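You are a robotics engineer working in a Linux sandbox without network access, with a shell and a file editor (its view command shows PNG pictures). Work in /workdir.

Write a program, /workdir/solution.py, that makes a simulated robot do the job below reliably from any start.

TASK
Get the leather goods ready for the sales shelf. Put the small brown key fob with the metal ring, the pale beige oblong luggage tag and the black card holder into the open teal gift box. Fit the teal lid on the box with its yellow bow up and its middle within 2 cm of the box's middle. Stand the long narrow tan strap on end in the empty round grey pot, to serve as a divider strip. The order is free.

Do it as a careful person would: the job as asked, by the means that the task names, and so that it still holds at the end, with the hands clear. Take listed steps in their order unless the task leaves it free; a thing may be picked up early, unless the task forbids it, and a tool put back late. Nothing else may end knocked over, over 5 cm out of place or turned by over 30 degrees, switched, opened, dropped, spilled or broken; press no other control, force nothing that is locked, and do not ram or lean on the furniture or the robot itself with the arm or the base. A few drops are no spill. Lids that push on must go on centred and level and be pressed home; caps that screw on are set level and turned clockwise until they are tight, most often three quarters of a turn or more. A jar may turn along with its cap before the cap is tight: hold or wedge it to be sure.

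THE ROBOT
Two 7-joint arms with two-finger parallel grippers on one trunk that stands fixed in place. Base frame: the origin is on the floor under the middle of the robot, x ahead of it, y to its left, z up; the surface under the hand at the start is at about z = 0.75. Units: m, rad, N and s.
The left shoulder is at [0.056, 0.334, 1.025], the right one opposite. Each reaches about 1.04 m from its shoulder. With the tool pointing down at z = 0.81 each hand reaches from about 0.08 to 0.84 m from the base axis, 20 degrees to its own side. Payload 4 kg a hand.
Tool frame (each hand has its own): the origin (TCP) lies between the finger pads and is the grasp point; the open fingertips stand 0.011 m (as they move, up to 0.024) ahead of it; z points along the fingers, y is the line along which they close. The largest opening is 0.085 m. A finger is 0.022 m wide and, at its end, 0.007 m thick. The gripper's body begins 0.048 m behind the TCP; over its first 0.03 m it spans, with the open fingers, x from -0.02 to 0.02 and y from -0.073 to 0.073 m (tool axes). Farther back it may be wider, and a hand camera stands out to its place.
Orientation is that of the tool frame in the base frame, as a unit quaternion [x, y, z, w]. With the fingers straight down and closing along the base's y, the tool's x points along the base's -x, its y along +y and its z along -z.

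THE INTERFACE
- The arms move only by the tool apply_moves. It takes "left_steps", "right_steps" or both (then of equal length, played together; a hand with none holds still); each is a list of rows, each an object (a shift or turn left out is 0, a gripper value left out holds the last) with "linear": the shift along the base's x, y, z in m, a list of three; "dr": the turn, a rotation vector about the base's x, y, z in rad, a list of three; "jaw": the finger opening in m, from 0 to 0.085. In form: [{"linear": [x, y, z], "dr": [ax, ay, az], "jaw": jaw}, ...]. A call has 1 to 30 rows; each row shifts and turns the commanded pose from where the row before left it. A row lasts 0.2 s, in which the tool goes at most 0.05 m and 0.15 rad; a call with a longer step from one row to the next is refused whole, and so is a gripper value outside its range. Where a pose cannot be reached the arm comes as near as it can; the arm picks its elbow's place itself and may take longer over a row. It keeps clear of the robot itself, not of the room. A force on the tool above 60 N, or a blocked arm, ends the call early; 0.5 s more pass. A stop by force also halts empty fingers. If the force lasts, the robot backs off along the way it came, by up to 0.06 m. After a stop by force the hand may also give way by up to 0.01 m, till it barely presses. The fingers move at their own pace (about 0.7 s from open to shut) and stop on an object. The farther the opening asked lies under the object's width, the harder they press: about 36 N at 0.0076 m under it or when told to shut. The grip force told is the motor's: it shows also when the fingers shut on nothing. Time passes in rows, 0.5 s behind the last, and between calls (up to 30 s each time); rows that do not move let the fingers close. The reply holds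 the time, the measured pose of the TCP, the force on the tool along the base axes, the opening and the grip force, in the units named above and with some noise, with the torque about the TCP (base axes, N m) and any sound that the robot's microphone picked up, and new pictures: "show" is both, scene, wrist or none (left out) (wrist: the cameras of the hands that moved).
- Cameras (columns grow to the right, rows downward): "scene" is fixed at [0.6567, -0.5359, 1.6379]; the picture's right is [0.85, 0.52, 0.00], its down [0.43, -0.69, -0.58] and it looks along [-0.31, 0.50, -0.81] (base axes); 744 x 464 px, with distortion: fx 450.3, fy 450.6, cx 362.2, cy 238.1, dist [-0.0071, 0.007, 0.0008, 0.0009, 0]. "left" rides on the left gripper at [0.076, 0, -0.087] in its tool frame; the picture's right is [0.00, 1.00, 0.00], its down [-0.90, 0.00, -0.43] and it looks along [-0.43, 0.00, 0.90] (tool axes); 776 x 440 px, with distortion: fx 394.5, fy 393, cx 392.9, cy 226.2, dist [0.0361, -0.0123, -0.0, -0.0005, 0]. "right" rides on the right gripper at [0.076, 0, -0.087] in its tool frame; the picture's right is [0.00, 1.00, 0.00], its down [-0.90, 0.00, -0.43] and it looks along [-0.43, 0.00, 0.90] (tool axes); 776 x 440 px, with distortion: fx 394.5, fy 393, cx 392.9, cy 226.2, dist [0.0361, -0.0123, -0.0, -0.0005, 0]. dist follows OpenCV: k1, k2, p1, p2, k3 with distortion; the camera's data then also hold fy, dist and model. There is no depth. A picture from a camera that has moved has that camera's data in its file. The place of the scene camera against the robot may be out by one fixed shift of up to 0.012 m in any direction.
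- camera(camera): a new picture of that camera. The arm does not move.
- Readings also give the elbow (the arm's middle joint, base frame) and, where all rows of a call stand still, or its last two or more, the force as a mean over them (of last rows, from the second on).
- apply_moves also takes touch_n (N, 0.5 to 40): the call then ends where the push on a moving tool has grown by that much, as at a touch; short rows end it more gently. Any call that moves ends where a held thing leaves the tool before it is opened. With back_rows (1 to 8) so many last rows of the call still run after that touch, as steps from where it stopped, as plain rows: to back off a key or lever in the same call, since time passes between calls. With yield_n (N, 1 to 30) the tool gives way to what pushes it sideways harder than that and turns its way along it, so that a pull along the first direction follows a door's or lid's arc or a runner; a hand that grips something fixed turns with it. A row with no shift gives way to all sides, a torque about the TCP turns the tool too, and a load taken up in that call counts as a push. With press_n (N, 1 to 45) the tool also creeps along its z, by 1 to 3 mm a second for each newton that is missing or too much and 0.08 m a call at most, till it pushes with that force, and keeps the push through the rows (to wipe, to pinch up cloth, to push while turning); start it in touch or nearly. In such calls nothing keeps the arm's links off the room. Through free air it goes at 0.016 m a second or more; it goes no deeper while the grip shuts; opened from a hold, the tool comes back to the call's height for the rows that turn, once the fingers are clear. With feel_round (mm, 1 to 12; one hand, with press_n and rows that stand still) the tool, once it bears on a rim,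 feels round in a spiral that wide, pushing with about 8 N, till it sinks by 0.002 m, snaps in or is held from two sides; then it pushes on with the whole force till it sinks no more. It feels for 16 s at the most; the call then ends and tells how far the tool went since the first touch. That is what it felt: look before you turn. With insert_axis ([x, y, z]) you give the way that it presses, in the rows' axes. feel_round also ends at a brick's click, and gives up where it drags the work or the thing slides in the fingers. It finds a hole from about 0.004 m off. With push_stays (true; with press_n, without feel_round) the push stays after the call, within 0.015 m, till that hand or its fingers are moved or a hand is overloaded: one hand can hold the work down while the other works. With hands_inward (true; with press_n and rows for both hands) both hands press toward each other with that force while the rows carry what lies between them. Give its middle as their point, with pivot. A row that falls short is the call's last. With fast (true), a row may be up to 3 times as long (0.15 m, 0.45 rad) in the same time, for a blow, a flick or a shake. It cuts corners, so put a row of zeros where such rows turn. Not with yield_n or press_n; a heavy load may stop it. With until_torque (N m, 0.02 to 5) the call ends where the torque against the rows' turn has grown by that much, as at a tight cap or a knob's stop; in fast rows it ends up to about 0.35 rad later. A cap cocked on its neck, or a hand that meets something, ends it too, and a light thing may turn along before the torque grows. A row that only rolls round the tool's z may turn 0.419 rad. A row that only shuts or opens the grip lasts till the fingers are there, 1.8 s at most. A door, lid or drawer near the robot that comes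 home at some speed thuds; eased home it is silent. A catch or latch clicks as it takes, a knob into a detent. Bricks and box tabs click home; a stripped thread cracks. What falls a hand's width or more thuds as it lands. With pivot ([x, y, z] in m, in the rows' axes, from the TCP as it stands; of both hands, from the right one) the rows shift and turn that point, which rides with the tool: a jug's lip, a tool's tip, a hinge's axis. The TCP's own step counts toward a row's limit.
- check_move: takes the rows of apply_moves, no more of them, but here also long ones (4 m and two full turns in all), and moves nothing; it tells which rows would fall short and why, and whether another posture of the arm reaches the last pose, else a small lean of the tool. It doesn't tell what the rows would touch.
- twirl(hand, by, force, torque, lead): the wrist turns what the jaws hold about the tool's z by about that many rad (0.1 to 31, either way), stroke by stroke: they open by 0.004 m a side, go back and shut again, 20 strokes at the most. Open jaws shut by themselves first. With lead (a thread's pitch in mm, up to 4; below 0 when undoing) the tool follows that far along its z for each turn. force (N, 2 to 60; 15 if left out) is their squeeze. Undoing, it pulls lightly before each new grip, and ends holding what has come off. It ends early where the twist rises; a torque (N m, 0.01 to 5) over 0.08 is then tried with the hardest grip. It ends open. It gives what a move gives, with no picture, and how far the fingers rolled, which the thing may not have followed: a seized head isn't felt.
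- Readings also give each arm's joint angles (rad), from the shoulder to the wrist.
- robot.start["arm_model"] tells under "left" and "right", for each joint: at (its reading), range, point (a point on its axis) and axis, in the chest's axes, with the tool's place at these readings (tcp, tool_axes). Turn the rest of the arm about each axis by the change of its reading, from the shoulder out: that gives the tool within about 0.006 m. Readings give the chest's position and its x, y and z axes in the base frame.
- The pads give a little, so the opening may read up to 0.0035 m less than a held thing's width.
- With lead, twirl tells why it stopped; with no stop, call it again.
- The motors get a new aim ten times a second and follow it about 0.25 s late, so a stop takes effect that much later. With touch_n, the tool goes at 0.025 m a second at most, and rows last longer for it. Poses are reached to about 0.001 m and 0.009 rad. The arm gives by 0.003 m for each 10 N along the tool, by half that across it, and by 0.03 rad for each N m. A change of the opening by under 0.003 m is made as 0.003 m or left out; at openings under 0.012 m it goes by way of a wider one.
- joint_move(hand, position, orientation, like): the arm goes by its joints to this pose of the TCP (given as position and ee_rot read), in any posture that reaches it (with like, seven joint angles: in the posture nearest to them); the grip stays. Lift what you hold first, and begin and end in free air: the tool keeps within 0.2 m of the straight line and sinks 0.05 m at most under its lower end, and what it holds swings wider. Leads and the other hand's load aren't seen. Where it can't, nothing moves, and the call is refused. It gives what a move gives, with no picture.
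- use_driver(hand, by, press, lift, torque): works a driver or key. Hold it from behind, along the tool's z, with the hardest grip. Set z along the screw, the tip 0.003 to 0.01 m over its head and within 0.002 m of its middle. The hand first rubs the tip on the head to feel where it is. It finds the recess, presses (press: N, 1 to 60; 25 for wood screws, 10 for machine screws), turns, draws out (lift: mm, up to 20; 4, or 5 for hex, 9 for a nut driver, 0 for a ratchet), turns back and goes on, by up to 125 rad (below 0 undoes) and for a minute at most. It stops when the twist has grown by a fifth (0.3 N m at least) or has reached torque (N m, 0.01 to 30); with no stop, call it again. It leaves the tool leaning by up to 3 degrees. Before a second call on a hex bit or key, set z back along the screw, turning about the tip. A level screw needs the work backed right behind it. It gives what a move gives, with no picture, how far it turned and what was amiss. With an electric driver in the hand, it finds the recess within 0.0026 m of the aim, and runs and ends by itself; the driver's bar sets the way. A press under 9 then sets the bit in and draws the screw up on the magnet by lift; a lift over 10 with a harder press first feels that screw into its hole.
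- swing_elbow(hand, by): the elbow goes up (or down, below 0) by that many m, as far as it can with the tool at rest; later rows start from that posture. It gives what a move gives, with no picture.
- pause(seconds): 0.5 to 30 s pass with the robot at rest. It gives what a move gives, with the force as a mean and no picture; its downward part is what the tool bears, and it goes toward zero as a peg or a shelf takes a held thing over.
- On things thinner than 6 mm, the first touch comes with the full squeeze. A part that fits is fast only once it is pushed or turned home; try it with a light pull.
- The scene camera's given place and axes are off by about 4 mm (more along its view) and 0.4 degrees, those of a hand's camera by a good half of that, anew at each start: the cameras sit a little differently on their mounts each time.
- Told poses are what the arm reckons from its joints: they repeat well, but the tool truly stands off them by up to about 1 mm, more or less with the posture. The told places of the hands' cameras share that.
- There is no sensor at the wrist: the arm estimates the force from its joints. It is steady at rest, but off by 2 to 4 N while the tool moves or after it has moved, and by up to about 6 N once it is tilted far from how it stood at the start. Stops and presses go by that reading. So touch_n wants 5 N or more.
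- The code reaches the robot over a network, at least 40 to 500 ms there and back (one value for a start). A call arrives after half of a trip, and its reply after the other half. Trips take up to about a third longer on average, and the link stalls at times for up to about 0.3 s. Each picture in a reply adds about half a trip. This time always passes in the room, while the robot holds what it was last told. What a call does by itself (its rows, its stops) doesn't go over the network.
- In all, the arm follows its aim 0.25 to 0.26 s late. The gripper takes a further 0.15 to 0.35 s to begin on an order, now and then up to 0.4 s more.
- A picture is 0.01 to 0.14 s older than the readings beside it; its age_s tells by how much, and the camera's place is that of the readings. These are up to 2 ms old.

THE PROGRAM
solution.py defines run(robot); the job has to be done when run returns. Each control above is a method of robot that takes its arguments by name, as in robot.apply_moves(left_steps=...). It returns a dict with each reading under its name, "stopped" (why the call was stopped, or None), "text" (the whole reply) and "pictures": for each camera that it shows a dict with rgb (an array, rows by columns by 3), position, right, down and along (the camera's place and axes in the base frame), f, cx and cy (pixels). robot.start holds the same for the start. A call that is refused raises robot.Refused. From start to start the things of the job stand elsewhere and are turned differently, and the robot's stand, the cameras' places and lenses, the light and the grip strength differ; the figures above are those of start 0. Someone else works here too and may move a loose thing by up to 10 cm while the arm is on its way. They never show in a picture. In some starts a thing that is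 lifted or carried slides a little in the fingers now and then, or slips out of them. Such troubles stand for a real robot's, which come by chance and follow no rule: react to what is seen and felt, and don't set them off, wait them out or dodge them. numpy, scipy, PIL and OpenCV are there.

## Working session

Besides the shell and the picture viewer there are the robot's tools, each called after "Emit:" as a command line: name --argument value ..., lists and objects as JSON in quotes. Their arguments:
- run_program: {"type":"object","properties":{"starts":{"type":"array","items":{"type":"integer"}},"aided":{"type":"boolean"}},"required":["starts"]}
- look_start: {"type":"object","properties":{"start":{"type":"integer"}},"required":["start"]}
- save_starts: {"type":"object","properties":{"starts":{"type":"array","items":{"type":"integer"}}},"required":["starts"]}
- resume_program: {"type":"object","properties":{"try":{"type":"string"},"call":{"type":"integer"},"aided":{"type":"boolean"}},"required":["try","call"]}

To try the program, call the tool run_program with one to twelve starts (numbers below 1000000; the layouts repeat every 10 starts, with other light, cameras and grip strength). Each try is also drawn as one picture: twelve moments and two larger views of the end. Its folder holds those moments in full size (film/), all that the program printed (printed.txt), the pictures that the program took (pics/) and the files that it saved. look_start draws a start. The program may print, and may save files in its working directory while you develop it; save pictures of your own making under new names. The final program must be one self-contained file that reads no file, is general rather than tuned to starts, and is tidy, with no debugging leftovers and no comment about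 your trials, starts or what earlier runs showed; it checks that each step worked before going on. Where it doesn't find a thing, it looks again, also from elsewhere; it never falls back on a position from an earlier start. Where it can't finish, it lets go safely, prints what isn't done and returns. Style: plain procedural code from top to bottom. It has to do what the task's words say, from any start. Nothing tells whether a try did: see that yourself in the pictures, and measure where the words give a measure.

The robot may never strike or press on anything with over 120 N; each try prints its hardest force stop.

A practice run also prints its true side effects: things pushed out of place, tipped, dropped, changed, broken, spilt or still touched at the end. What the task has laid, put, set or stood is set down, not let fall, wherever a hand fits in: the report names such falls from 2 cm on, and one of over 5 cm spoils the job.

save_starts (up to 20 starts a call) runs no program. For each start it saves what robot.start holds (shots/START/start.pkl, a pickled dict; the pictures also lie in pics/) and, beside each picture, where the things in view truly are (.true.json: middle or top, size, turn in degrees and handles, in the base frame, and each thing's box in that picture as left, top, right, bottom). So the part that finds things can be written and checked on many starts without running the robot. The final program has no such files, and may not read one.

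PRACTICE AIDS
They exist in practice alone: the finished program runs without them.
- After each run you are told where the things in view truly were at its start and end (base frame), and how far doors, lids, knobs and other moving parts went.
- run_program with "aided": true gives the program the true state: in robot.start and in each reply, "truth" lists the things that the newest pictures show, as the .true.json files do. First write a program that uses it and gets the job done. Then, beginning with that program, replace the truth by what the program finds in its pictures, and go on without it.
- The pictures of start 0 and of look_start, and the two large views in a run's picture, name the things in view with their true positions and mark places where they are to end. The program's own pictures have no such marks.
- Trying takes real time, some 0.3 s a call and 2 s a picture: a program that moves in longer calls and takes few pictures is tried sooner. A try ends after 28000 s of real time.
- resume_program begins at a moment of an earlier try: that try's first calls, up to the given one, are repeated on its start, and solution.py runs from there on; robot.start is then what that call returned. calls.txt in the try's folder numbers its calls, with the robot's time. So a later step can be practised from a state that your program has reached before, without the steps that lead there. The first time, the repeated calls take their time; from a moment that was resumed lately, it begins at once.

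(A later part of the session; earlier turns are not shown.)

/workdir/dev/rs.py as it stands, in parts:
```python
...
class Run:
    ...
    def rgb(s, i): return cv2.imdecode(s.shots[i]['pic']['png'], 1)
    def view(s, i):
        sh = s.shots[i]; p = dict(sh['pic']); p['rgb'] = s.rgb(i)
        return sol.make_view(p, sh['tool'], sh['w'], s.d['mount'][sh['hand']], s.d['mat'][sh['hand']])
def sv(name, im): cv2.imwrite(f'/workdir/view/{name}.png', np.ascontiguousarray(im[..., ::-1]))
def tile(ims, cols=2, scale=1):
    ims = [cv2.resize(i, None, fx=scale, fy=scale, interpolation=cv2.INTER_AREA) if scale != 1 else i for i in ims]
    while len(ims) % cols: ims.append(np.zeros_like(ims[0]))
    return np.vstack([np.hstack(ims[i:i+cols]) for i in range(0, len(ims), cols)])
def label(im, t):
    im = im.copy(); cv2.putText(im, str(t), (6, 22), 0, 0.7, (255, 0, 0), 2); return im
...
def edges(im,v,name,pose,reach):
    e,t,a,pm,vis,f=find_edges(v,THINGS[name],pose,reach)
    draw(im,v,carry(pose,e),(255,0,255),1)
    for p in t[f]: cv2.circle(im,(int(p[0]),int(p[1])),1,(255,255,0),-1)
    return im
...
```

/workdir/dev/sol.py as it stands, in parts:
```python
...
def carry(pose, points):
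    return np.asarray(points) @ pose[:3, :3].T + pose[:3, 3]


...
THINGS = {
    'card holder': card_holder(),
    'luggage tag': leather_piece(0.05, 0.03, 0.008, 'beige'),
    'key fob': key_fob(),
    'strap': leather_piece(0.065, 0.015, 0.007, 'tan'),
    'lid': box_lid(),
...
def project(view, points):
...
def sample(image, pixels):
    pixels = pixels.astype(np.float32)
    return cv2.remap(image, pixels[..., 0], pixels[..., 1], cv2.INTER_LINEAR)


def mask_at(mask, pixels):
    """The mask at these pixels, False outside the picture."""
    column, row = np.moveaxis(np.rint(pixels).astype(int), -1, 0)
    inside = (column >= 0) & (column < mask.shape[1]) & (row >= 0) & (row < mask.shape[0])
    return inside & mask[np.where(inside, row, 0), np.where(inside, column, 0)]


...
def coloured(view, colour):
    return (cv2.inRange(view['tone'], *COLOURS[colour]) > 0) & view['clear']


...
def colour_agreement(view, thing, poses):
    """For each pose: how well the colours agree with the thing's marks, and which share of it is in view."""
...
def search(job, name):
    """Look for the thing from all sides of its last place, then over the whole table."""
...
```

View /workdir/runs/017_start100/film.png

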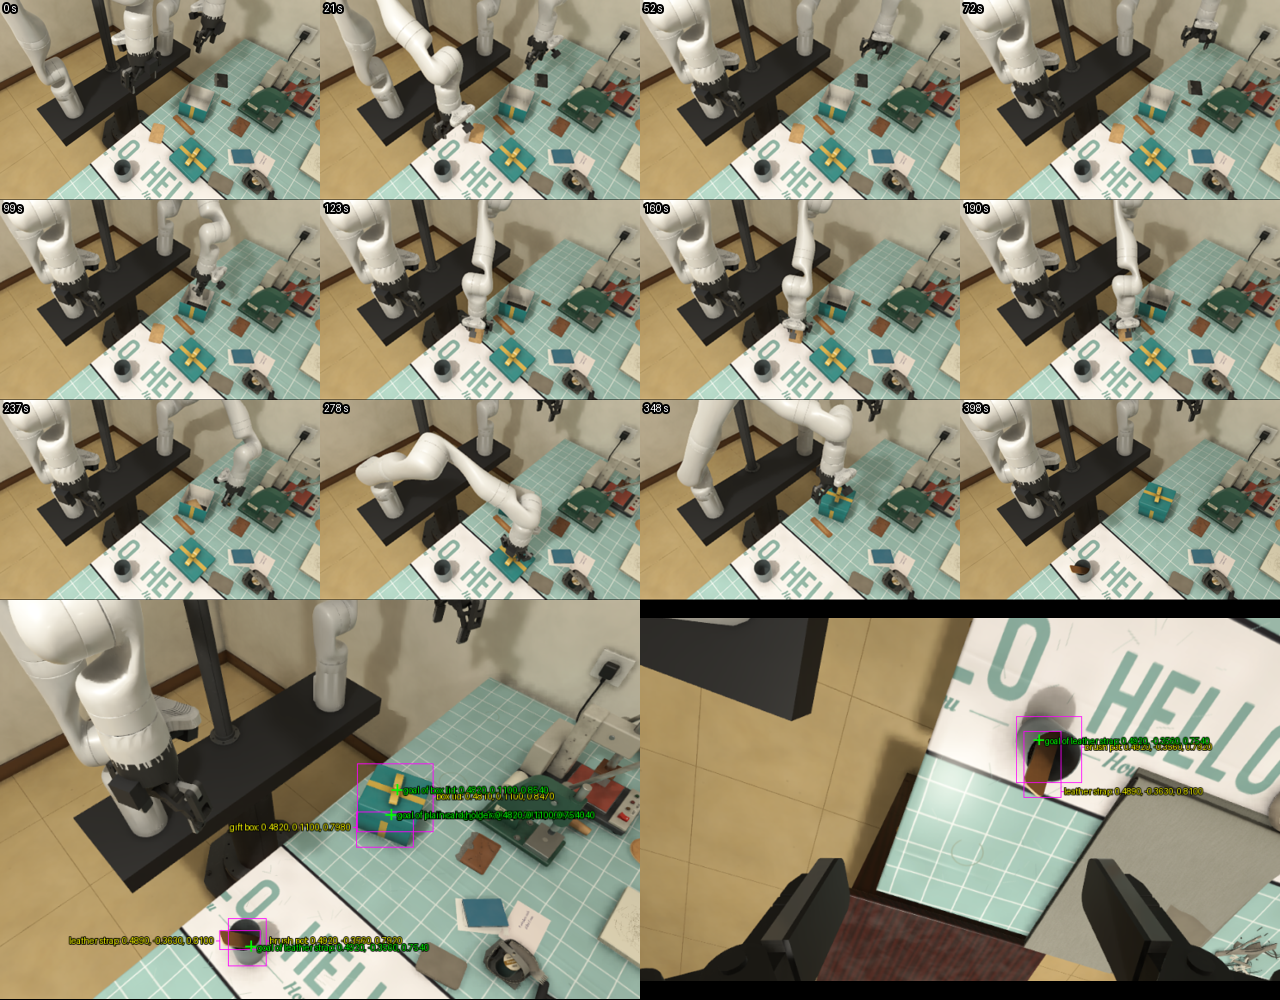

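```bash
cd /workdir; L(){ awk -v a=$2 -v b=$3 '$1>=a && $1<=b' runs/$1/log.txt | cut -c1-${4:-230}; echo; }; L 017_start100 108 134; L 017_start100 345 400; L 017_start102 240 262; L 017_start104 205 262 170
```

```text
  109   = choose_grasp  left luggage tag -> [0.4485 -0.1245 0.7657 2.133 -0 0]
  114   shot 16 left [0.4493 -0.125 0.9903 2.133 0 0] off [0.8 -0.5 0.3] w 0.0853 J [0.8 0.8 -0.3 0.9 0.2 1.5 0]
  114   sight luggage tag (P(0.4480 -0.1250 0.7500|122.2 0.0 0.0) 0.9375)
  114   = choose_grasp  left luggage tag -> [0.448 -0.125 0.7657 2.132 0 -0]
  125   = lower  left [0.448 -0.125 0.7657 2.132 0 -0] 0.006 -> 0.008456
  126   shot 17 left [0.4484 -0.1251 0.7741 2.132 0 -0] off [0.4 -0.1 -0.1] w 0.0725 J [0.8 1 -0.2 1.2 0.2 1 0]
  126   fit luggage tag (P(0.4471 -0.1246 0.7500|122.1 -0.0 -0.0) 1 1)
  130   = holds  left luggage tag -> False
  130   = holds  left luggage tag -> False
  130   > put_back  left
  134   < put_back -> None
  134   = take  luggage tag box -> None
  134  < pack -> None
  134  > pack  luggage tag

  350   shot 35 right [0.505 -0.0236 0.99 -3.224 0 0] off [-0 -0.9 0] w 0.0849 J [0.6 0.6 0 1.2 -0 1.3 -0.7]
  350   sight strap (P(0.5046 -0.0207 0.7500|175.0 0.0 0.0) 0.9848)
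  350   = choose_grasp  right strap -> [0.5501 -0.0246 0.7742 -3.228 -0.26 -0]
  361   = lower  right [0.5501 -0.0246 0.7742 -3.228 -0.26 -0] 0.006 -> -0.0004673
  362   shot 36 right [0.5496 -0.024 0.7737 -3.228 -0.26 -0] off [-0.5 0.6 0] w 0.044 J [0.5 1.1 -0 1 -0.1 1.3 -0.5]
  362   fit strap (P(0.5017 -0.0208 0.7500|175.0 0.0 -0.0) 0.805 0.9394)
  365   = take  strap pot -> right
  365   > bring
  365    path right 26 rows [0.55 -0.02 0.81 -3.23 -0.26] [0.56 -0.14 0.81 -2.34 -0.26] [0.56 -0.2 0.81 -1.96 -0.26] [0.55 -0.21 0.87 -1.96 0.1] .. [0.49 -0.36 0.97 -1.96 1.2]
  377    off [0.2 1.8 -0.9]
  377   < bring -> [0.4906 -0.359 0.8708 -1.96 1.198 0]
  377   > set_in_pot  right [0.4906 -0.359 0.8708 -1.96 1.198 0]
  384    = lower  right [0.4906 -0.359 0.8708 -1.96 1.198 0] 0 -> -0.0005321
  385    shot 37 right [0.4908 -0.3585 0.8705 -1.96 1.198 0] off [0.2 0.5 -0.3] w 0.0291 J [-1.3 1.2 -1 1.9 -0.3 0.7 2.1] TRUE strap [0.5, -0.338, 0.822] y158 t88
  389   < set_in_pot -> None
  389  < stand_strap -> None
  394  shot 38 right [0.5355 -0.3328 0.9895 -2.66 0 0] off [-0.4 0.1 -0.5] w 0.0853 J [-0.2 0.5 -0.3 1.5 0.1 1.2 0.4] TRUE strap [0.489, -0.363, 0.81] y160 t121
  394  = strap_stands  strap -> True
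  394  = achieve  strap pot   -> True

  240   shot 25 right [0.6128 -0.1418 0.9904 -3.023 0 0] off [0.8 -0.4 0.4] w 0.085 J [0.3 0.7 -0.1 1 0.1 1.4 -0.2]
  240   sight lid (P(0.6113 -0.1416 0.7500|-0.5 -0.0 -0.0) 0.9167)
  240   = choose_grasp  right lid -> [0.6113 -0.1416 0.8016 -3.02 0 -0]
  251   = move  right [0.6113 -0.1416 0.7956 -3.02 0 -0] -> False SHORT right joints allow a turn about the tool's z of: [3.491, -3.84][-0.572, 0.031, -0.487, 1.593, 0.012, 1.518, 2.026][0.29, 0.89, -0.07, 1.293, 0.063, 0.962, -0.
  251   = lower  right [0.6113 -0.1416 0.8016 -3.02 0 -0] 0.006 -> -0.0007413
  252   shot 26 right [0.6116 -0.1414 0.8008 -3.022 -0.0018 0.0041] off [0 0 -0.1] w 0.0402 J [0.3 0.9 -0.1 1.3 0.1 1 -0.2]
  252   fit lid (P(0.6112 -0.1412 0.7500|-0.5 -0.0 0.0) 0.8398 0.6875)
  255   = take  lid box -> right
  255   > bring
  255    path right 15 rows [0.61 -0.14 0.99 -3.02 -0] [0.57 -0.08 0.99 -3.02 -0] [0.57 0.09 0.99 -3.01 0] .. [0.57 0.09 0.99 -3.01 0]
  259    = move  right [0.5695 0.0898 0.9897 -3.009 0.0001 0.002] -> False SHORT right joints allow a turn about the tool's z of: [2.618, -3.665][-0.572, 0.031, -0.487, 1.593, 0.012, 1.518, 2.026][0.67, 0.977, -0.063, 0.489, 0.047
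  259    off [-0.2 -1 -4.9]
  259   < bring -> None
  259  < close_box -> None
  259  > put_back  right

  209   shot 22 right [0.5085 -0.3079 0.9895 -2.932 0 0] off [-0.4 -0 -0.5] w 0.0851 J [0.1 0.4 0.1 1.6 -0 1.2 0.2]
  209   sight pot (P(0.3763 -0.2848 0.7500|14.6 -0.0 -0.0) 0.9667)
  209   sight lid (P(0.5071 -0.3065 0.7500|4.5 -0.0 -0.0) 0.6154)
  209   = choose_grasp  right lid -> [0.5071 -0.3065 0.8016 -2.933 -0 -0]
  221   = lower  right [0.5071 -0.3065 0.8016 -2.933 -0 -0] 0.006 -> -0.0005424
  222   shot 23 right [0.5077 -0.3073 0.8012 -2.933 -0 -0] off [0.6 -0.8 0.1] w 0.04 J [0.1 0.7 0.1 1.8 -0.1 0.7 0.2]
  222   fit lid (P(0.5062 -0.3049 0.7500|4.5 -0.0 -0.0) 0.4361 0.6111)
  225   = take  lid box -> None
  225  < close_box -> None
  225  > close_box  lid
  228   = choose_grasp  right lid -> [0.5071 -0.3065 0.8016 -2.933 -0 -0]
  233   shot 24 right [0.5072 -0.3068 0.9903 -2.933 0 0] off [0.1 -0.3 0.3] w 0.0851 J [0.1 0.4 0.1 1.6 -0 1.2 0.2]
  233   sight pot (P(0.3760 -0.2847 0.7500|9.1 -0.0 -0.0) 0.836)
  233   sight lid (P(0.5070 -0.3065 0.7500|4.5 -0.0 -0.0) 0.6923)
  233   = choose_grasp  right lid -> [0.507 -0.3065 0.8016 -2.933 -0 -0]
  244   = lower  right [0.507 -0.3065 0.8016 -2.933 -0 -0] 0.006 -> -0.0003426
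  246   shot 25 right [0.5074 -0.3062 0.8014 -2.933 -0 -0] off [0.4 0.3 0.1] w 0.0403 J [0.1 0.6 0 1.8 -0 0.7 0.2]
  246   fit lid (P(0.5063 -0.3048 0.7500|4.5 -0.0 -0.0) 0.4412 0.6042)
  248   = take  lid box -> None
  248  < close_box -> None
  248  > close_box  lid
  252   = choose_grasp  right lid -> [0.507 -0.3065 0.8016 -2.933 -0 -0]
  256   shot 26 right [0.5071 -0.3063 0.9898 -2.933 0 0] off [0.1 0.2 -0.2] w 0.0851 J [0.1 0.4 0 1.6 -0 1.2 0.2]
  256   sight pot (P(0.3761 -0.2847 0.7500|-7.8 -0.0 -0.0) 0.8213)
  256   sight lid (P(0.5071 -0.3065 0.7500|4.5 -0.0 -0.0) 0.6154)
  256   = choose_grasp  right lid -> [0.5071 -0.3065 0.8016 -2.933 -0 -0]
```

```bash
cd /workdir/dev; python - <<'EOF'
from rs import *
a=Run('017_start100'); b=Run('017_start104')
ims=[label(a.rgb(i),i) for i in (17,36,37)]
for i in (22,23):
    v=b.view(i); im=b.rgb(i).copy(); m=coloured(v,'teal'); y=coloured(v,'yellow'); im[m]=im[m]*.6+np.array([0,0,100]); im[y]=(255,255,0)
    edges(im,v,'lid',b.shots[23]['where']['lid'],.003); ims.append(label(im,i))
    print(colour_agreement(v,THINGS['lid'],b.shots[23]['where']['lid'][None]))
v=a.view(36); im=a.rgb(36).copy(); edges(im,v,'strap',a.shots[36]['where']['strap'],.005); ims[1]=im
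print(a.shots[36]['T'].get('strap'), a.shots[35]['T'].get('strap'), a.shots[37]['load'])
sv('s',tile(ims,2,.8))
EOF
```

```text
(array([0.6154]), array([1.]))
(array([0.6667]), array([0.5556]))
{'name': 'leather strap', 'centre': [0.505, -0.021, 0.751], 'size': [0.03, 0.13, 0.003], 'yaw': 85.0, 'tilt': 0, 'foot_top_z': [0.75, 0.753]} {'name': 'leather strap', 'centre': [0.505, -0.021, 0.751], 'size': [0.03, 0.13, 0.003], 'yaw': 85.0, 'tilt': 0, 'foot_top_z': [0.75, 0.753]} {'name': 'strap', 'from': array([ 0.5496, -0.024 ,  0.7748, -3.2285, -0.26  , -0.    ]), 'held': array([[-0.9682, -0.0022, -0.2502, -0.0409],
       [-0.0025,  1.    ,  0.0007,  0.    ],
       [ 0.2502,  0.0013, -0.9682,  0.0368],
       [ 0.    ,  0.    ,  0.    ,  1.    ]])}
```

View /workdir/view/s.png

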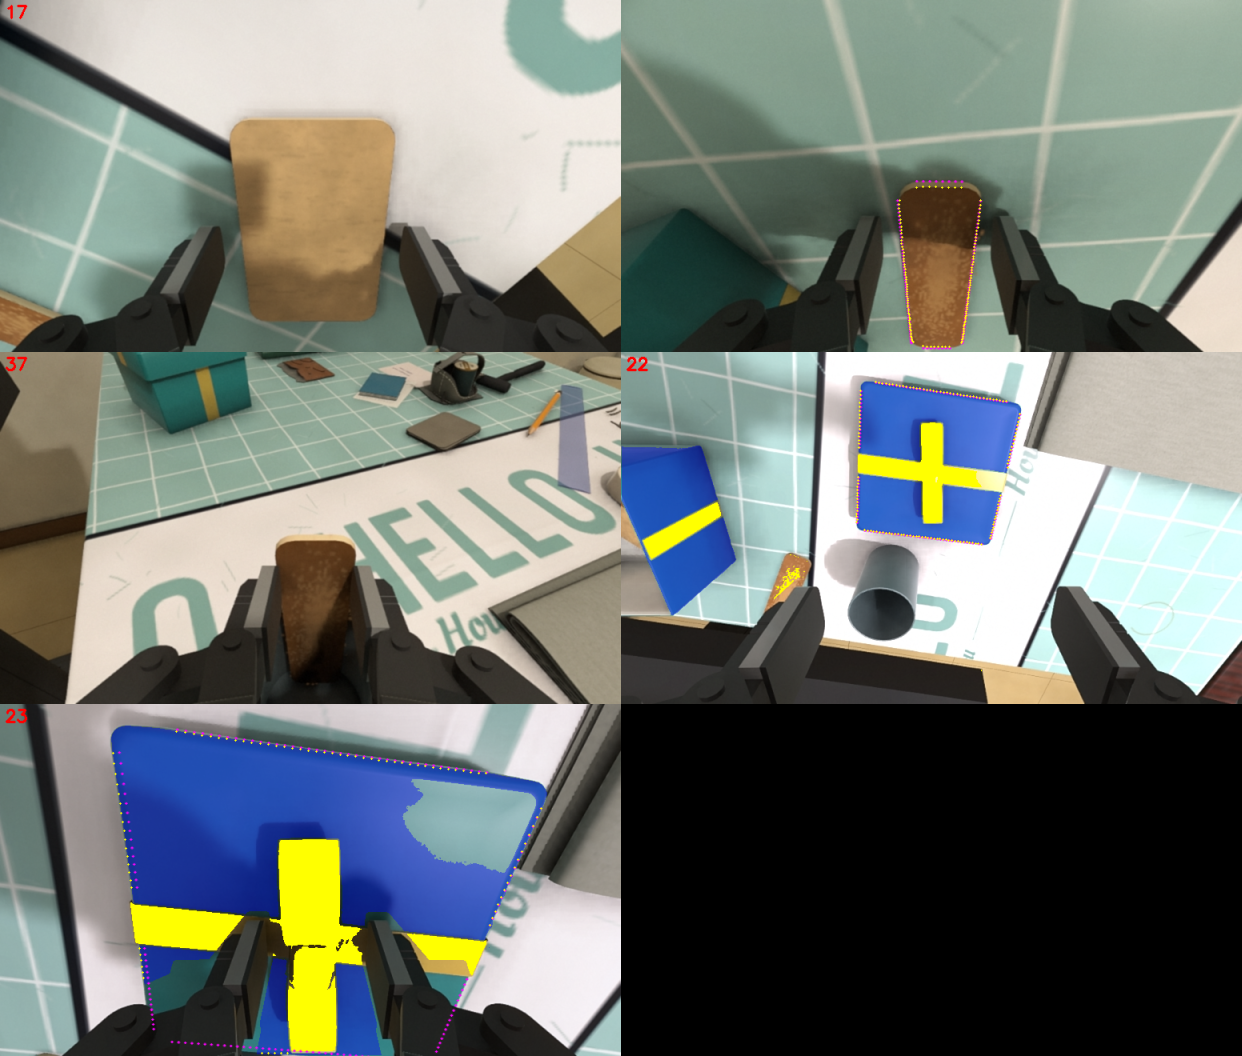

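```bash
cd /workdir; L(){ awk -v a=$2 -v b=$3 '$1>=a && $1<=b' runs/$1/log.txt | grep -v -e '[<>] pack' -e choose_gr -e 'put_back' | cut -c1-${4:-230}; echo; }; L 017_start106 60 165 200; L 017_start101 196 222 260;  grep -h -B1 '< set_in_pot' runs/01[67]_*/log.txt | grep -o 'shot.*' | sed 's/off.*TRUE/TRUE/' 
```

```text
   74   = lower  left [0.3756 0.1569 0.7677 0.9101 0 -0.035] 0.006 -> -0.0004454
   76   shot 11 left [0.3754 0.1561 0.7673 0.9101 0 -0.035] off [-0.2 -0.8 0] w 0.0703 J [0.2 0.7 -0.4 2.1 0.6 0.5 1.1]
   76   fit card holder (P(0.3750 0.1567 0.7500|52.0 0.0 0.0) 0.7316 1)
   81   = take  card holder box -> left
   81   > bring
   81    path left 22 rows [0.38 0.16 0.89 0.91 0] [0.39 0.09 0.89 1.51 0] [0.42 0.1 0.89 1.57 0] [0.54 0.1 0.89 1.57 0] .. [0.54 0.1 0.89 0.79 0]
   84    = move  left [0.5406 0.1 0.8859 0.7896 0 0] -> False STOP stopped in row 7 (left hand): the held thing left the tool; the commanded pose is now the measured one [0.3781 0.1394 0.8857 1.059 0.
   84    off [-162.5 39.4 -0.2]
   84   < bring -> None
   95   shot 12 left [0.3778 0.139 0.99 1.055 0 0] off [0.2 -0.8 0] w 0.0851 J [-0 0.3 -0.7 1.8 0.2 1.1 1.3] TRUE card holder [0.377, 0.156, 0.753] y53 t0
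   95   sight box (P(0.5392 0.1014 0.7500|0.2 -0.0 -0.0) 0.7125)
   95   sight card holder (P(0.3831 0.1513 0.7500|52.9 0.0 -0.0) 1)
  109   = lower  left [0.3836 0.1509 0.7677 0.9228 0 -0.035] 0.006 -> -0.0002454
  111   shot 13 left [0.384 0.1515 0.7676 0.9228 0 -0.035] off [0.4 0.6 0.1] w 0.07 J [0.2 0.7 -0.5 2.1 0.6 0.6 1.1]
  111   fit card holder (P(0.3830 0.1507 0.7500|52.8 0.0 0.0) 0.8081 1)
  115   = take  card holder box -> left
  115   > bring
  115    path left 22 rows [0.38 0.15 0.89 0.92 0] [0.39 0.09 0.89 1.51 0] [0.42 0.1 0.89 1.58 0] [0.54 0.1 0.89 1.58 0] .. [0.54 0.1 0.89 0.77 0]
  120    = move  left [0.5415 0.1009 0.8862 0.7697 0 0] -> False STOP stopped in row 13 (left hand): the held thing left the tool; the commanded pose is now the measured one [0.4495 0.1005 0.8858 1.57
  120    off [-92 -0.4 -0.4]
  120   < bring -> None
  127  shot 14 left [0.5387 0.1012 0.99 1.578 0 0] off [-0.5 -0.2 0] w 0.0851 J [0.2 0.6 -0.5 1.2 0.3 1.3 0.9] TRUE card holder [0.376, 0.086, 0.753] y87 t0 TRUE box [0.496, 0.049, 0.798] y90 t0
  127  > search  box
  132   shot 15 left [0.539 0.1018 0.9898 0.1549 0 0] off [-0.2 0.4 -0.2] w 0.0851 J [0 0.7 -0.8 1.2 0.5 1.4 2.2]
  138   shot 16 left [0.5387 0.1016 0.99 1.755 0 0] off [-0.5 0.2 0] w 0.0851 J [0.2 0.6 -0.4 1.2 0.2 1.3 0.8]
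  138   sight box (P(0.4969 0.0621 0.7500|90.5 0.0 -0.0) 0.3543)
  138  < search -> True
  142  shot 17 left [0.4971 0.0628 0.9899 1.755 0 0] off [0.2 0.7 -0.1] w 0.0851 J [0.3 0.6 -0.4 1.3 0.2 1.3 0.7]
  142  sight box (P(0.4967 0.0493 0.7500|90.0 0.0 -0.0) 0.8726)
  142  = lies_in_box  card holder -> False
  150   shot 18 left [0.4494 0.098 0.9906 0.4654 0 0] off [-0 -1.4 0.6] w 0.0851 J [0.1 0.5 -0.7 1.5 0.3 1.2 1.9]
  150   sight box (P(0.4962 0.0494 0.7500|-0.1 0.0 0.0) 0.9284)
  150   sight card holder (P(0.3847 0.0860 0.7500|87.3 -0.0 -0.0) 0.8889)
  150   = take  card holder box -> None
  154  shot 19 left [0.4962 0.0495 0.9904 0.4654 0 0] off [-0 0.1 0.4] w 0.0851 J [0.2 0.6 -0.6 1.3 0.4 1.3 1.8]
  154  sight box (P(0.4966 0.0492 0.7500|0.0 0.0 -0.0) 0.9244)
  154  = lies_in_box  card holder -> False
  164   shot 20 left [0.3854 0.087 0.9891 0.3556 0 0] off [0.7 1 -0.9] w 0.0851 J [0.1 0.4 -0.7 1.7 0.3 1.2 1.9]
  164   sight box (P(0.4956 0.0494 0.7500|-0.2 0.0 -0.0) 0.725)
  164   sight lid (P(0.5308 -0.1225 0.7500|6.1 0.0 0.0) 0.6458)
  164   sight card holder (P(0.3843 0.0862 0.7500|87.3 -0.0 -0.0) 1)
  164   > make_room  left card holder

  196   = take  luggage tag box -> right
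  196   > bring
  196    path right 30 rows [0.55 -0.3 0.88 -1.07 -0] [0.75 -0.23 0.88 -1.2 -0] [0.64 0.08 0.88 -1.52 0] [0.52 0.08 0.88 -1.52 0] .. [0.52 0.08 0.88 -0.73 0]
  201    = move  right [0.5203 0.0764 0.8844 -0.7329 0 0] -> False STOP stopped in row 21 (right hand): the held thing left the tool; the commanded pose is now the measured one [0.634 0.0811 0.8833 -1.509 -0.0015 -0.0042]
  201    off [113.7 4.7 -1.1]
  201   < bring -> None
  204   = move  right [0.634 0.0811 0.96 -1.509 -0.0015 -0.0042] -> False SHORT right hand out of reach, approached as far as the arm can: row 3 (row 3: joint 4 at its end (1 is at the shoulder); short by 0.01 m and 0.0 rad) right joints allow a turn about the
  205   = move  right [0.6324 0.0804 0.96 -1.509 -0.0002 -0.0057] -> False SHORT right hand out of reach, approached as far as the arm can: row 1 (row 1: joint 4 at its end (1 is at the shoulder); short by 0.005 m and 0.0 rad) right joints allow a turn about t
  206   = move  right [0.632 0.08 0.96 -1.509 0.0038 -0.0128] -> False SHORT right hand out of reach, approached as far as the arm can: row 1 (row 1: joint 4 at its end (1 is at the shoulder); short by 0.011 m and 0.0 rad) right joints allow a turn about the t
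  211  shot 21 right [0.5205 0.0764 0.9902 -1.508 0 0] off [0.2 0 0.2] w 0.0851 J [0.6 0.8 -0.3 0.8 0.2 1.5 0.8] TRUE luggage tag [0.65, 0.043, 0.752] y-171 t0
  211  sight box (P(0.5193 0.0775 0.7500|3.0 -0.0 0.0) 0.8833)
  211  = lies_in_box  luggage tag -> False
  218   shot 22 left [0.6335 0.0804 0.989 0.5903 0 0] off [-0.6 -0.3 -1] w 0.0851 J [0.3 0.8 -0.2 0.8 0.2 1.5 2.1]
  218   sight luggage tag (P(0.6507 0.0429 0.7500|99.2 0.0 -0.0) 1)
  218   = take  luggage tag box -> None
  221  shot 23 left [0.5191 0.078 0.9903 0.5903 0 0] off [-0.2 0.5 0.3] w 0.0851 J [0.4 0.6 -0.2 1.3 0.1 1.3 2]
  221  sight box (P(0.5208 0.0768 0.7500|3.1 0.0 -0.0) 0.7692)
  221  = lies_in_box  luggage tag -> False

shot 44 right [0.4908 -0.3597 0.8701 -2.261 1.188 0] TRUE strap [0.503, -0.345, 0.82] y141 t84
shot 191 right [0.4437 -0.3351 0.8705 -1.004 1.192 0] TRUE strap [0.435, -0.319, 0.823] y-147 t83
shot 55 right [0.456 -0.3901 0.8688 -1.74 1.193 0] TRUE strap [0.46, -0.372, 0.819] y-10 t83
shot 61 right [0.3793 -0.2861 0.8662 -0.8547 1.19 0] TRUE strap [0.365, -0.27, 0.819] y41 t87
shot 72 right [0.4308 -0.3221 0.868 -1.869 1.196 0] TRUE strap [0.437, -0.305, 0.819] y-17 t83
shot 51 right [0.5947 -0.2146 0.871 -4.394 1.191 0] TRUE strap [0.601, -0.234, 0.822] y19 t85
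shot 34 right [0.5962 -0.3027 0.8701 -1.544 1.192 0] TRUE strap [0.596, -0.285, 0.821] y1 t83
shot 37 right [0.4908 -0.3585 0.8705 -1.96 1.198 0] TRUE strap [0.5, -0.338, 0.822] y158 t88
shot 48 right [0.4416 -0.3348 0.8693 -1.903 1.19 0] TRUE strap [0.449, -0.312, 0.821] y161 t90
shot 34 right [0.4561 -0.3908 0.8681 -1.441 1.19 0] TRUE strap [0.454, -0.369, 0.819] y8 t87
shot 33 right [0.6982 -0.199 0.8708 -3.801 1.192 0] TRUE strap [0.713, -0.21, 0.821] y52 t83
shot 33 right [0.3773 -0.2877 0.8663 -1.158 1.192 0] TRUE strap [0.372, -0.269, 0.819] y24 t83
shot 32 right [0.5364 -0.3688 0.8636 -1.677 1.349 0] TRUE strap [0.538, -0.352, 0.819] y-6 t83
shot 52 right [0.7261 -0.2328 0.8692 -2.955 1.191 0] TRUE strap [0.744, -0.229, 0.82] y-80 t83
shot 34 right [0.4321 -0.3139 0.8697 -4.268 1.188 0] TRUE strap [0.44, -0.33, 0.822] y25 t83
shot 33 right [0.5963 -0.2148 0.87 -4.694 1.189 0] TRUE strap [0.596, -0.234, 0.823] y1 t83
shot 37 right [0.5952 -0.3035 0.8682 -1.544 1.193 0] TRUE strap [0.594, -0.28, 0.819] y2 t90
```

```bash
cd /workdir; L(){ awk -v a=$2 -v b=$3 '$1>=a && $1<=b' runs/$1/log.txt | grep -v -e '[<>] pack' -e choose_gr -e 'put_back' | cut -c1-${4:-230}; echo; }; L 017_start105 150 217 150; L 017_start107 285 350 170; L 017_start103 68 84 200; L 017_start108 60 125 170
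```

```text
  153  shot 18 right [0.5392 0.1005 0.9898 -0.7812 0 0] off [0.3 0.2 -0.2] w 0.0853 J [0.7 0.9 -0.1 0.6 0.1 1.6 1.6] TRUE luggage tag [0.54, 0.101, 0.
  153  sight box (P(0.5394 0.1008 0.7500|0.3 0.0 0.0) 0.9767)
  153  = lies_in_box  luggage tag -> True
  153  = achieve  luggage tag box   -> True
  160   shot 19 left [0.5333 0.4266 0.9889 1.968 0 0] off [-0.3 0.6 -1.1] w 0.0853 J [-0.3 0.5 -0.1 1.4 0.1 1.2 1.3]
  160   sight key fob (P(0.5333 0.4260 0.7500|115.9 0.0 0.0) 0.8169)
  170   = lower  left [0.5333 0.426 0.7731 2.022 0 -0] 0.006 -> 0.009475
  172   = take  key fob box -> None
  182   shot 20 left [0.534 0.4262 0.9901 5.164 0 0] off [0.7 0.2 0.1] w 0.0853 J [-0 0.5 0.3 1.4 -0.1 1.2 -1.7]
  182   sight key fob (P(0.5329 0.4262 0.7500|115.6 -0.0 0.0) 0.8103)
  190   = lower  left [0.5329 0.4262 0.7731 5.159 0 0] 0.006 -> 0.01358
  193   = take  key fob box -> None
  202   shot 21 left [0.5325 0.4263 0.9902 2.017 0 0] off [-0.4 0.1 0.2] w 0.0848 J [-0.3 0.5 -0.2 1.4 0.1 1.2 1.3]
  202   sight key fob (P(0.5335 0.4265 0.7500|114.0 0.0 -0.0) 0.8373)
  213   = lower  left [0.5335 0.4265 0.7731 1.99 0 0] 0.006 -> 0.0002752
  214   shot 22 left [0.5341 0.4264 0.7734 1.99 0 0] off [0.6 -0.1 0] w 0.0365 J [-0.3 0.8 -0.1 1.7 0.1 0.7 1.2]
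  214   fit key fob (P(0.5334 0.4266 0.7500|114.6 0.0 0.0) 0.9394 1)
  217   = take  key fob box -> left
  217   > bring
  217    path left 24 rows [0.53 0.43 0.89 1.99 0] [0.51 0.27 0.89 2.8 0] [0.54 0.2 0.89 3.15 0] [0.54 0.1 0.89 3.15 0] .. [0.54 0.1 0.89 2.36 0]

  292   shot 27 right [0.4339 -0.0584 0.9903 -4.899 0 0] off [-1.1 -0.8 0.3] w 0.0853 J [0.6 0.4 0 1.5 -0 1.2 -2.4]
  292   sight strap (P(0.4348 -0.0574 0.7500|79.3 0.0 0.0) 1)
  304   = lower  right [0.4264 -0.1023 0.7742 -4.899 -0.26 -0] 0.006 -> 0.0001327
  305   shot 28 right [0.4266 -0.1015 0.7744 -4.899 -0.26 -0] off [0.2 0.8 0.1] w 0.044 J [0.3 0.7 -0.2 2.1 -0.3 0.3 -1.9] TRUE strap [0.521, -0.085, 0.751] y7 t0
  305   fit strap (P(0.4348 -0.0574 0.7500|79.3 0.0 0.0) 0 1)
  308   = take  strap pot -> None
  308  < stand_strap -> None
  308  > stand_strap  strap
  316   shot 29 right [0.4321 -0.3178 0.9892 -1.167 0 0] off [-0.5 -0.1 -0.8] w 0.0853 J [-0.6 0.3 -0.8 1.8 0.2 1.2 1.7]
  316   sight pot (P(0.4326 -0.3177 0.7500|-28.7 0.0 0.0) 0.9011)
  330   shot 30 right [0.4339 -0.0574 0.9908 -4.899 0 0] off [-0.9 -0 0.8] w 0.0853 J [0.7 0.4 0 1.5 -0 1.2 -2.4]
  330   sight strap (P(0.5206 -0.0844 0.7500|96.8 0.0 0.0) 0.9924)
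  330   = take  strap pot -> None
  330  < stand_strap -> None
  330  > stand_strap  strap
  338   shot 31 right [0.4344 -0.3167 0.991 -1.167 0 0] off [1.8 1 1] w 0.0853 J [-0.4 0.3 -0.6 1.8 0.2 1.1 1.8]
  338   sight pot (P(0.4324 -0.3180 0.7500|-14.6 0.0 0.0) 0.9333)
  348   shot 32 right [0.5194 -0.0849 0.9893 -4.594 0 0] off [-1.2 -0.5 -0.7] w 0.0853 J [0.4 0.6 -0.1 1.3 0.1 1.3 -2]
  348   sight strap (P(0.5208 -0.0842 0.7500|96.7 0.0 0.0) 0.9697)

   68   = take  card holder box -> left
   68   > bring
   68    path left 22 rows [0.42 0.27 0.89 1.47 -0] [0.36 0.21 0.89 1.52 -0] [0.41 0.15 0.89 1.57 0] [0.54 0.15 0.89 1.57 0] .. [0.54 0.15 0.89 0.81 0]
   73    off [-1 0 -1]
   73   < bring -> [0.54 0.1488 0.7725 0.8057 0 0]
   74   shot 12 left [0.5389 0.1488 0.8846 0.8057 0 0] off [-1.1 0 -0.9] w 0.0593 J [0 0.7 -0.5 1.5 0.4 1.1 1.7] TRUE card holder [0.533, 0.155, 0.868] y46 t2
   74   fit card holder (P(0.5395 0.1490 0.8645|46.5 -0.2 -1.6) 0.5398 0.8687)
   74   = in_fingers  card holder P(-0.0007 0.0000 0.0201|-179.9 0.2 178.4) -> P(-0.0006 -0.0002 0.0201|179.7 0.2 178.4)
   74   fit box (P(0.5407 0.1508 0.7500|90.0 0.0 0.0) 0.7995 0.6312)
   79   = move  left [0.5413 0.1488 0.7945 0.8052 0 0] -> False STOP stopped in row 9 (left hand): the held thing left the tool; the commanded pose is now the measured one [0.5418 0.1482 0.8468 0.8074
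   79   = lower  left [0.5413 0.1488 0.7825 0.8052 0 0] 0.014 -> 0.06429
   82   shot 13 left [0.5414 0.1484 0.8856 0.8052 0 0] off [0.1 -0.4 0.1] w 0.0 J [0 0.7 -0.5 1.5 0.4 1.1 1.7] TRUE card holder [0.54, 0.153, 0.757] y47 t0
   82   fit card holder (P(0.5419 0.1487 0.8655|46.5 -0.3 -1.5) 0 0.5253)
   82   = in_fingers  card holder P(-0.0006 -0.0002 0.0201|179.7 0.2 178.4) -> None
   82   = holds  left card holder -> False

   68   = lower  left [0.3337 0.2704 0.7677 2.606 0 -0.035] 0.006 -> -0.0002453
   69   shot 11 left [0.3341 0.2707 0.7675 2.606 0 -0.035] off [0.4 0.3 0] w 0.0704 J [0.1 0.6 -0.1 2.4 0.1 0.2 0.2] TRUE card holder [0.311, 0.185, 0.753] y152 t0
   69   fit card holder (P(0.3334 0.2699 0.7500|149.3 0.0 -0.0) 0 1)
   71   = take  card holder box -> None
   79   shot 12 left [0.3342 0.2693 0.9894 2.606 0 0] off [0.8 -0.6 -0.6] w 0.0851 J [-0.1 0 -0.3 2 0 1.1 0.3]
   79   sight card holder (P(0.3150 0.1918 0.7500|152.7 0.0 -0.0) 0.9275)
   79   = take  card holder box -> None
   83  shot 13 left [0.3284 0.0497 0.9903 2.606 0 0] off [-0.3 0.4 0.3] w 0.0851 J [0.4 0.3 -0.5 1.7 0.2 1.1 -0.4]
   83  sight box (P(0.3280 0.0476 0.7500|15.9 -0.0 -0.0) 0.8108)
   83  = lies_in_box  card holder -> False
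   98   shot 14 left [0.3148 0.192 0.9905 2.665 0 0] off [-0.2 0.2 0.5] w 0.0851 J [0.1 0 -0.5 2 0 1.1 -0]
   98   sight card holder (P(0.3148 0.1913 0.7500|152.6 0.0 -0.0) 0.9495)
  110   = lower  left [0.3151 0.1918 0.7677 2.664 0 -0.035] 0.006 -> -0.0004454
  112   shot 15 left [0.3157 0.1921 0.7673 2.664 0 -0.035] off [0.6 0.3 0] w 0.0704 J [0.3 0.6 -0.2 2.4 0.3 0.2 -0.3]
  112   fit card holder (P(0.3149 0.1910 0.7500|152.6 0.0 -0.0) 0.7888 1)
  115   = take  card holder box -> left
  115   > bring
  115    path left 22 rows [0.32 0.19 0.89 2.66 0] [0.31 0.19 0.89 2.74 0] [0.3 0.17 0.89 3.42 0] [0.33 0.05 0.89 3.42 0] .. [0.33 0.05 0.89 2.65 0]
  121    off [-0.2 -0.2 -0.6]
  121   < bring -> [0.3298 0.0489 0.7728 2.653 0 0]
  122   shot 16 left [0.3294 0.0483 0.8852 2.653 0 0] off [-0.4 -0.6 -0.6] w 0.0591 J [0.5 0.4 -0.5 1.9 0.3 0.8 -0.6] TRUE card holder [0.324, 0.042, 0.868] y152 t2
  122   fit card holder (P(0.3285 0.0481 0.8649|152.4 0.2 -2.1) 0.2635 0.8586)
  122   = in_fingers  card holder P(-0.0006 0.0000 0.0202|-179.9 0.0 178.0) -> None
  122   fit box (P(0.3277 0.0474 0.7500|15.8 -0.0 -0.0) 0.6976 0.6562)
```

```bash
cd /workdir; grep -h '= lower' runs/01[367]_*/log.txt | awk '$(NF-2)==0.006{printf "%.0f\n", $NF*1000}' | sort -n | uniq -c | tr '\n' ';'; echo; grep '= lower' runs/01[67]_*/log.txt | awk '$(NF-2)==0.006 && $NF>0.003' | cut -c1-150; echo; grep -h '= lower' runs/01[67]_*/log.txt | awk '$(NF-2)==0.014{printf "%.0f\n", $NF*1000}' | sort -n | uniq -c | tr '\n' ';'; ls runs/017_start105; awk '$2>=160 && $2<=172' runs/017_start105/calls.txt | cut -c1-300 | head -20
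```

```text
      1 -2;     58 -1;    154 -0;     45 0;     14 1;      5 2;      2 3;      1 5;      1 7;      1 8;      1 9;      1 12;      1 14;      1 15;      1 98;
runs/016_start5/log.txt:  160   = lower  left [0.5327 0.4274 0.7731 2.003 0 -0] 0.006 -> 0.01488
runs/016_start8/log.txt:  298   = lower  right [0.5175 -0.0113 0.8016 -0.4178 0 0] 0.006 -> 0.005458
runs/017_start100/log.txt:  125   = lower  left [0.448 -0.125 0.7657 2.132 0 -0] 0.006 -> 0.008456
runs/017_start105/log.txt:  170   = lower  left [0.5333 0.426 0.7731 2.022 0 -0] 0.006 -> 0.009475
runs/017_start105/log.txt:  190   = lower  left [0.5329 0.4262 0.7731 5.159 0 0] 0.006 -> 0.01358

      3 -8;     13 -7;      2 -5;      1 -4;      2 -3;      4 -2;     17 -1;      4 -0;      1 0;      1 1;      1 64;      1 88;calls.txt
film
film.png
log.txt
pics
printed.txt
shots.pkl
solution.py
96 160.1 s pause
97 160.2 s camera
98 160.5 s check_move
99 162.2 s apply_moves
100 168.6 s apply_moves
101 169.9 s apply_moves
```

```bash
cd /workdir; python - <<'EOF'
import re,glob,collections,numpy as np
Q=collections.defaultdict(list)
for f in glob.glob('runs/01[67]_*/log.txt'):
    L=open(f).read().split('\n')
    for i,l in enumerate(L):
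        m=re.search(r'sight (.*) \(P.*\) ([\d.]+)\)',l)
        if m and 'choose_grasp' in L[i+1]: Q['over '+m[1]].append(float(m[2]))
        m=re.search(r'fit (.*) \(P.*\) ([\d.]+) ([\d.]+)\)',l)
        if m: Q[('touch ' if '= lower' in L[i-2] else 'held ')+m[1]].append(float(m[2]))
for k in sorted(Q): print('%-20s'%k,len(Q[k]),np.percentile(Q[k],[0,5,10,25,50]).round(2))
EOF
cd dev; python - <<'EOF'
from rs import *
b=Run('017_start104')
for i in (22,23):
    v=b.view(i); P=b.shots[23]['where']['lid']
    for k in (0,1):
        p=project(v,carry(P,THINGS['lid']['marks'][k][0])); t=sample(v['tone'],p[None])[0]; c=mask_at(v['clear'],p); ok=mask_at(coloured(v,THINGS['lid']['marks'][k][1]),p)
        print(i,k,t[c&~ok].round(2).tolist())
EOF
```

```text
held box             149 [0.   0.5  0.54 0.6  0.75]
held card holder     18 [0.2  0.25 0.45 0.54 0.6 ]
held key fob         23 [0.   0.32 0.35 0.4  0.46]
held lid             110 [0.4  0.64 0.76 0.88 0.92]
held luggage tag     15 [0.71 0.71 0.76 0.9  0.92]
over card holder     33 [0.68 0.86 0.95 0.99 1.  ]
over key fob         40 [0.69 0.71 0.73 0.8  0.84]
over lid             60 [0.5  0.53 0.53 0.54 0.61]
over luggage tag     43 [0.62 0.77 0.82 0.94 1.  ]
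over pot             54 [0.66 0.79 0.82 0.89 0.98]
over strap           50 [0.83 0.86 0.86 0.91 0.98]
touch card holder    28 [0.   0.   0.   0.77 0.8 ]
touch key fob        37 [0.   0.05 0.06 0.11 0.91]
touch lid            60 [0.26 0.27 0.28 0.4  0.52]
touch luggage tag    35 [0.   0.62 0.7  0.89 0.99]
touch strap          43 [0.   0.73 0.81 0.91 0.94]
22 0 []
22 1 [[0.17000000178813934, -0.2800000011920929, 0.36000001430511475], [0.18000000715255737, -0.3700000047683716, 0.3499999940395355], [0.17000000178813934, -0.20999999344348907, 0.36000001430511475], [0.17000000178813934, -0.3100000023841858, 0.36000001430511475], [0.20000000298023224, -0.4099999964237213, 0.33000001311302185]]
23 0 [[-0.05000000074505806, 0.029999999329447746, 0.05000000074505806], [-0.07000000029802322, 0.029999999329447746, 0.019999999552965164], [-0.07000000029802322, 0.029999999329447746, 0.0], [-0.03999999910593033, 0.029999999329447746, 0.03999999910593033], [-0.05999999865889549, 0.029999999329447746, 0.009999999776482582], [-0.07000000029802322, 0.029999999329447746, 0.0]]
23 1 []
```

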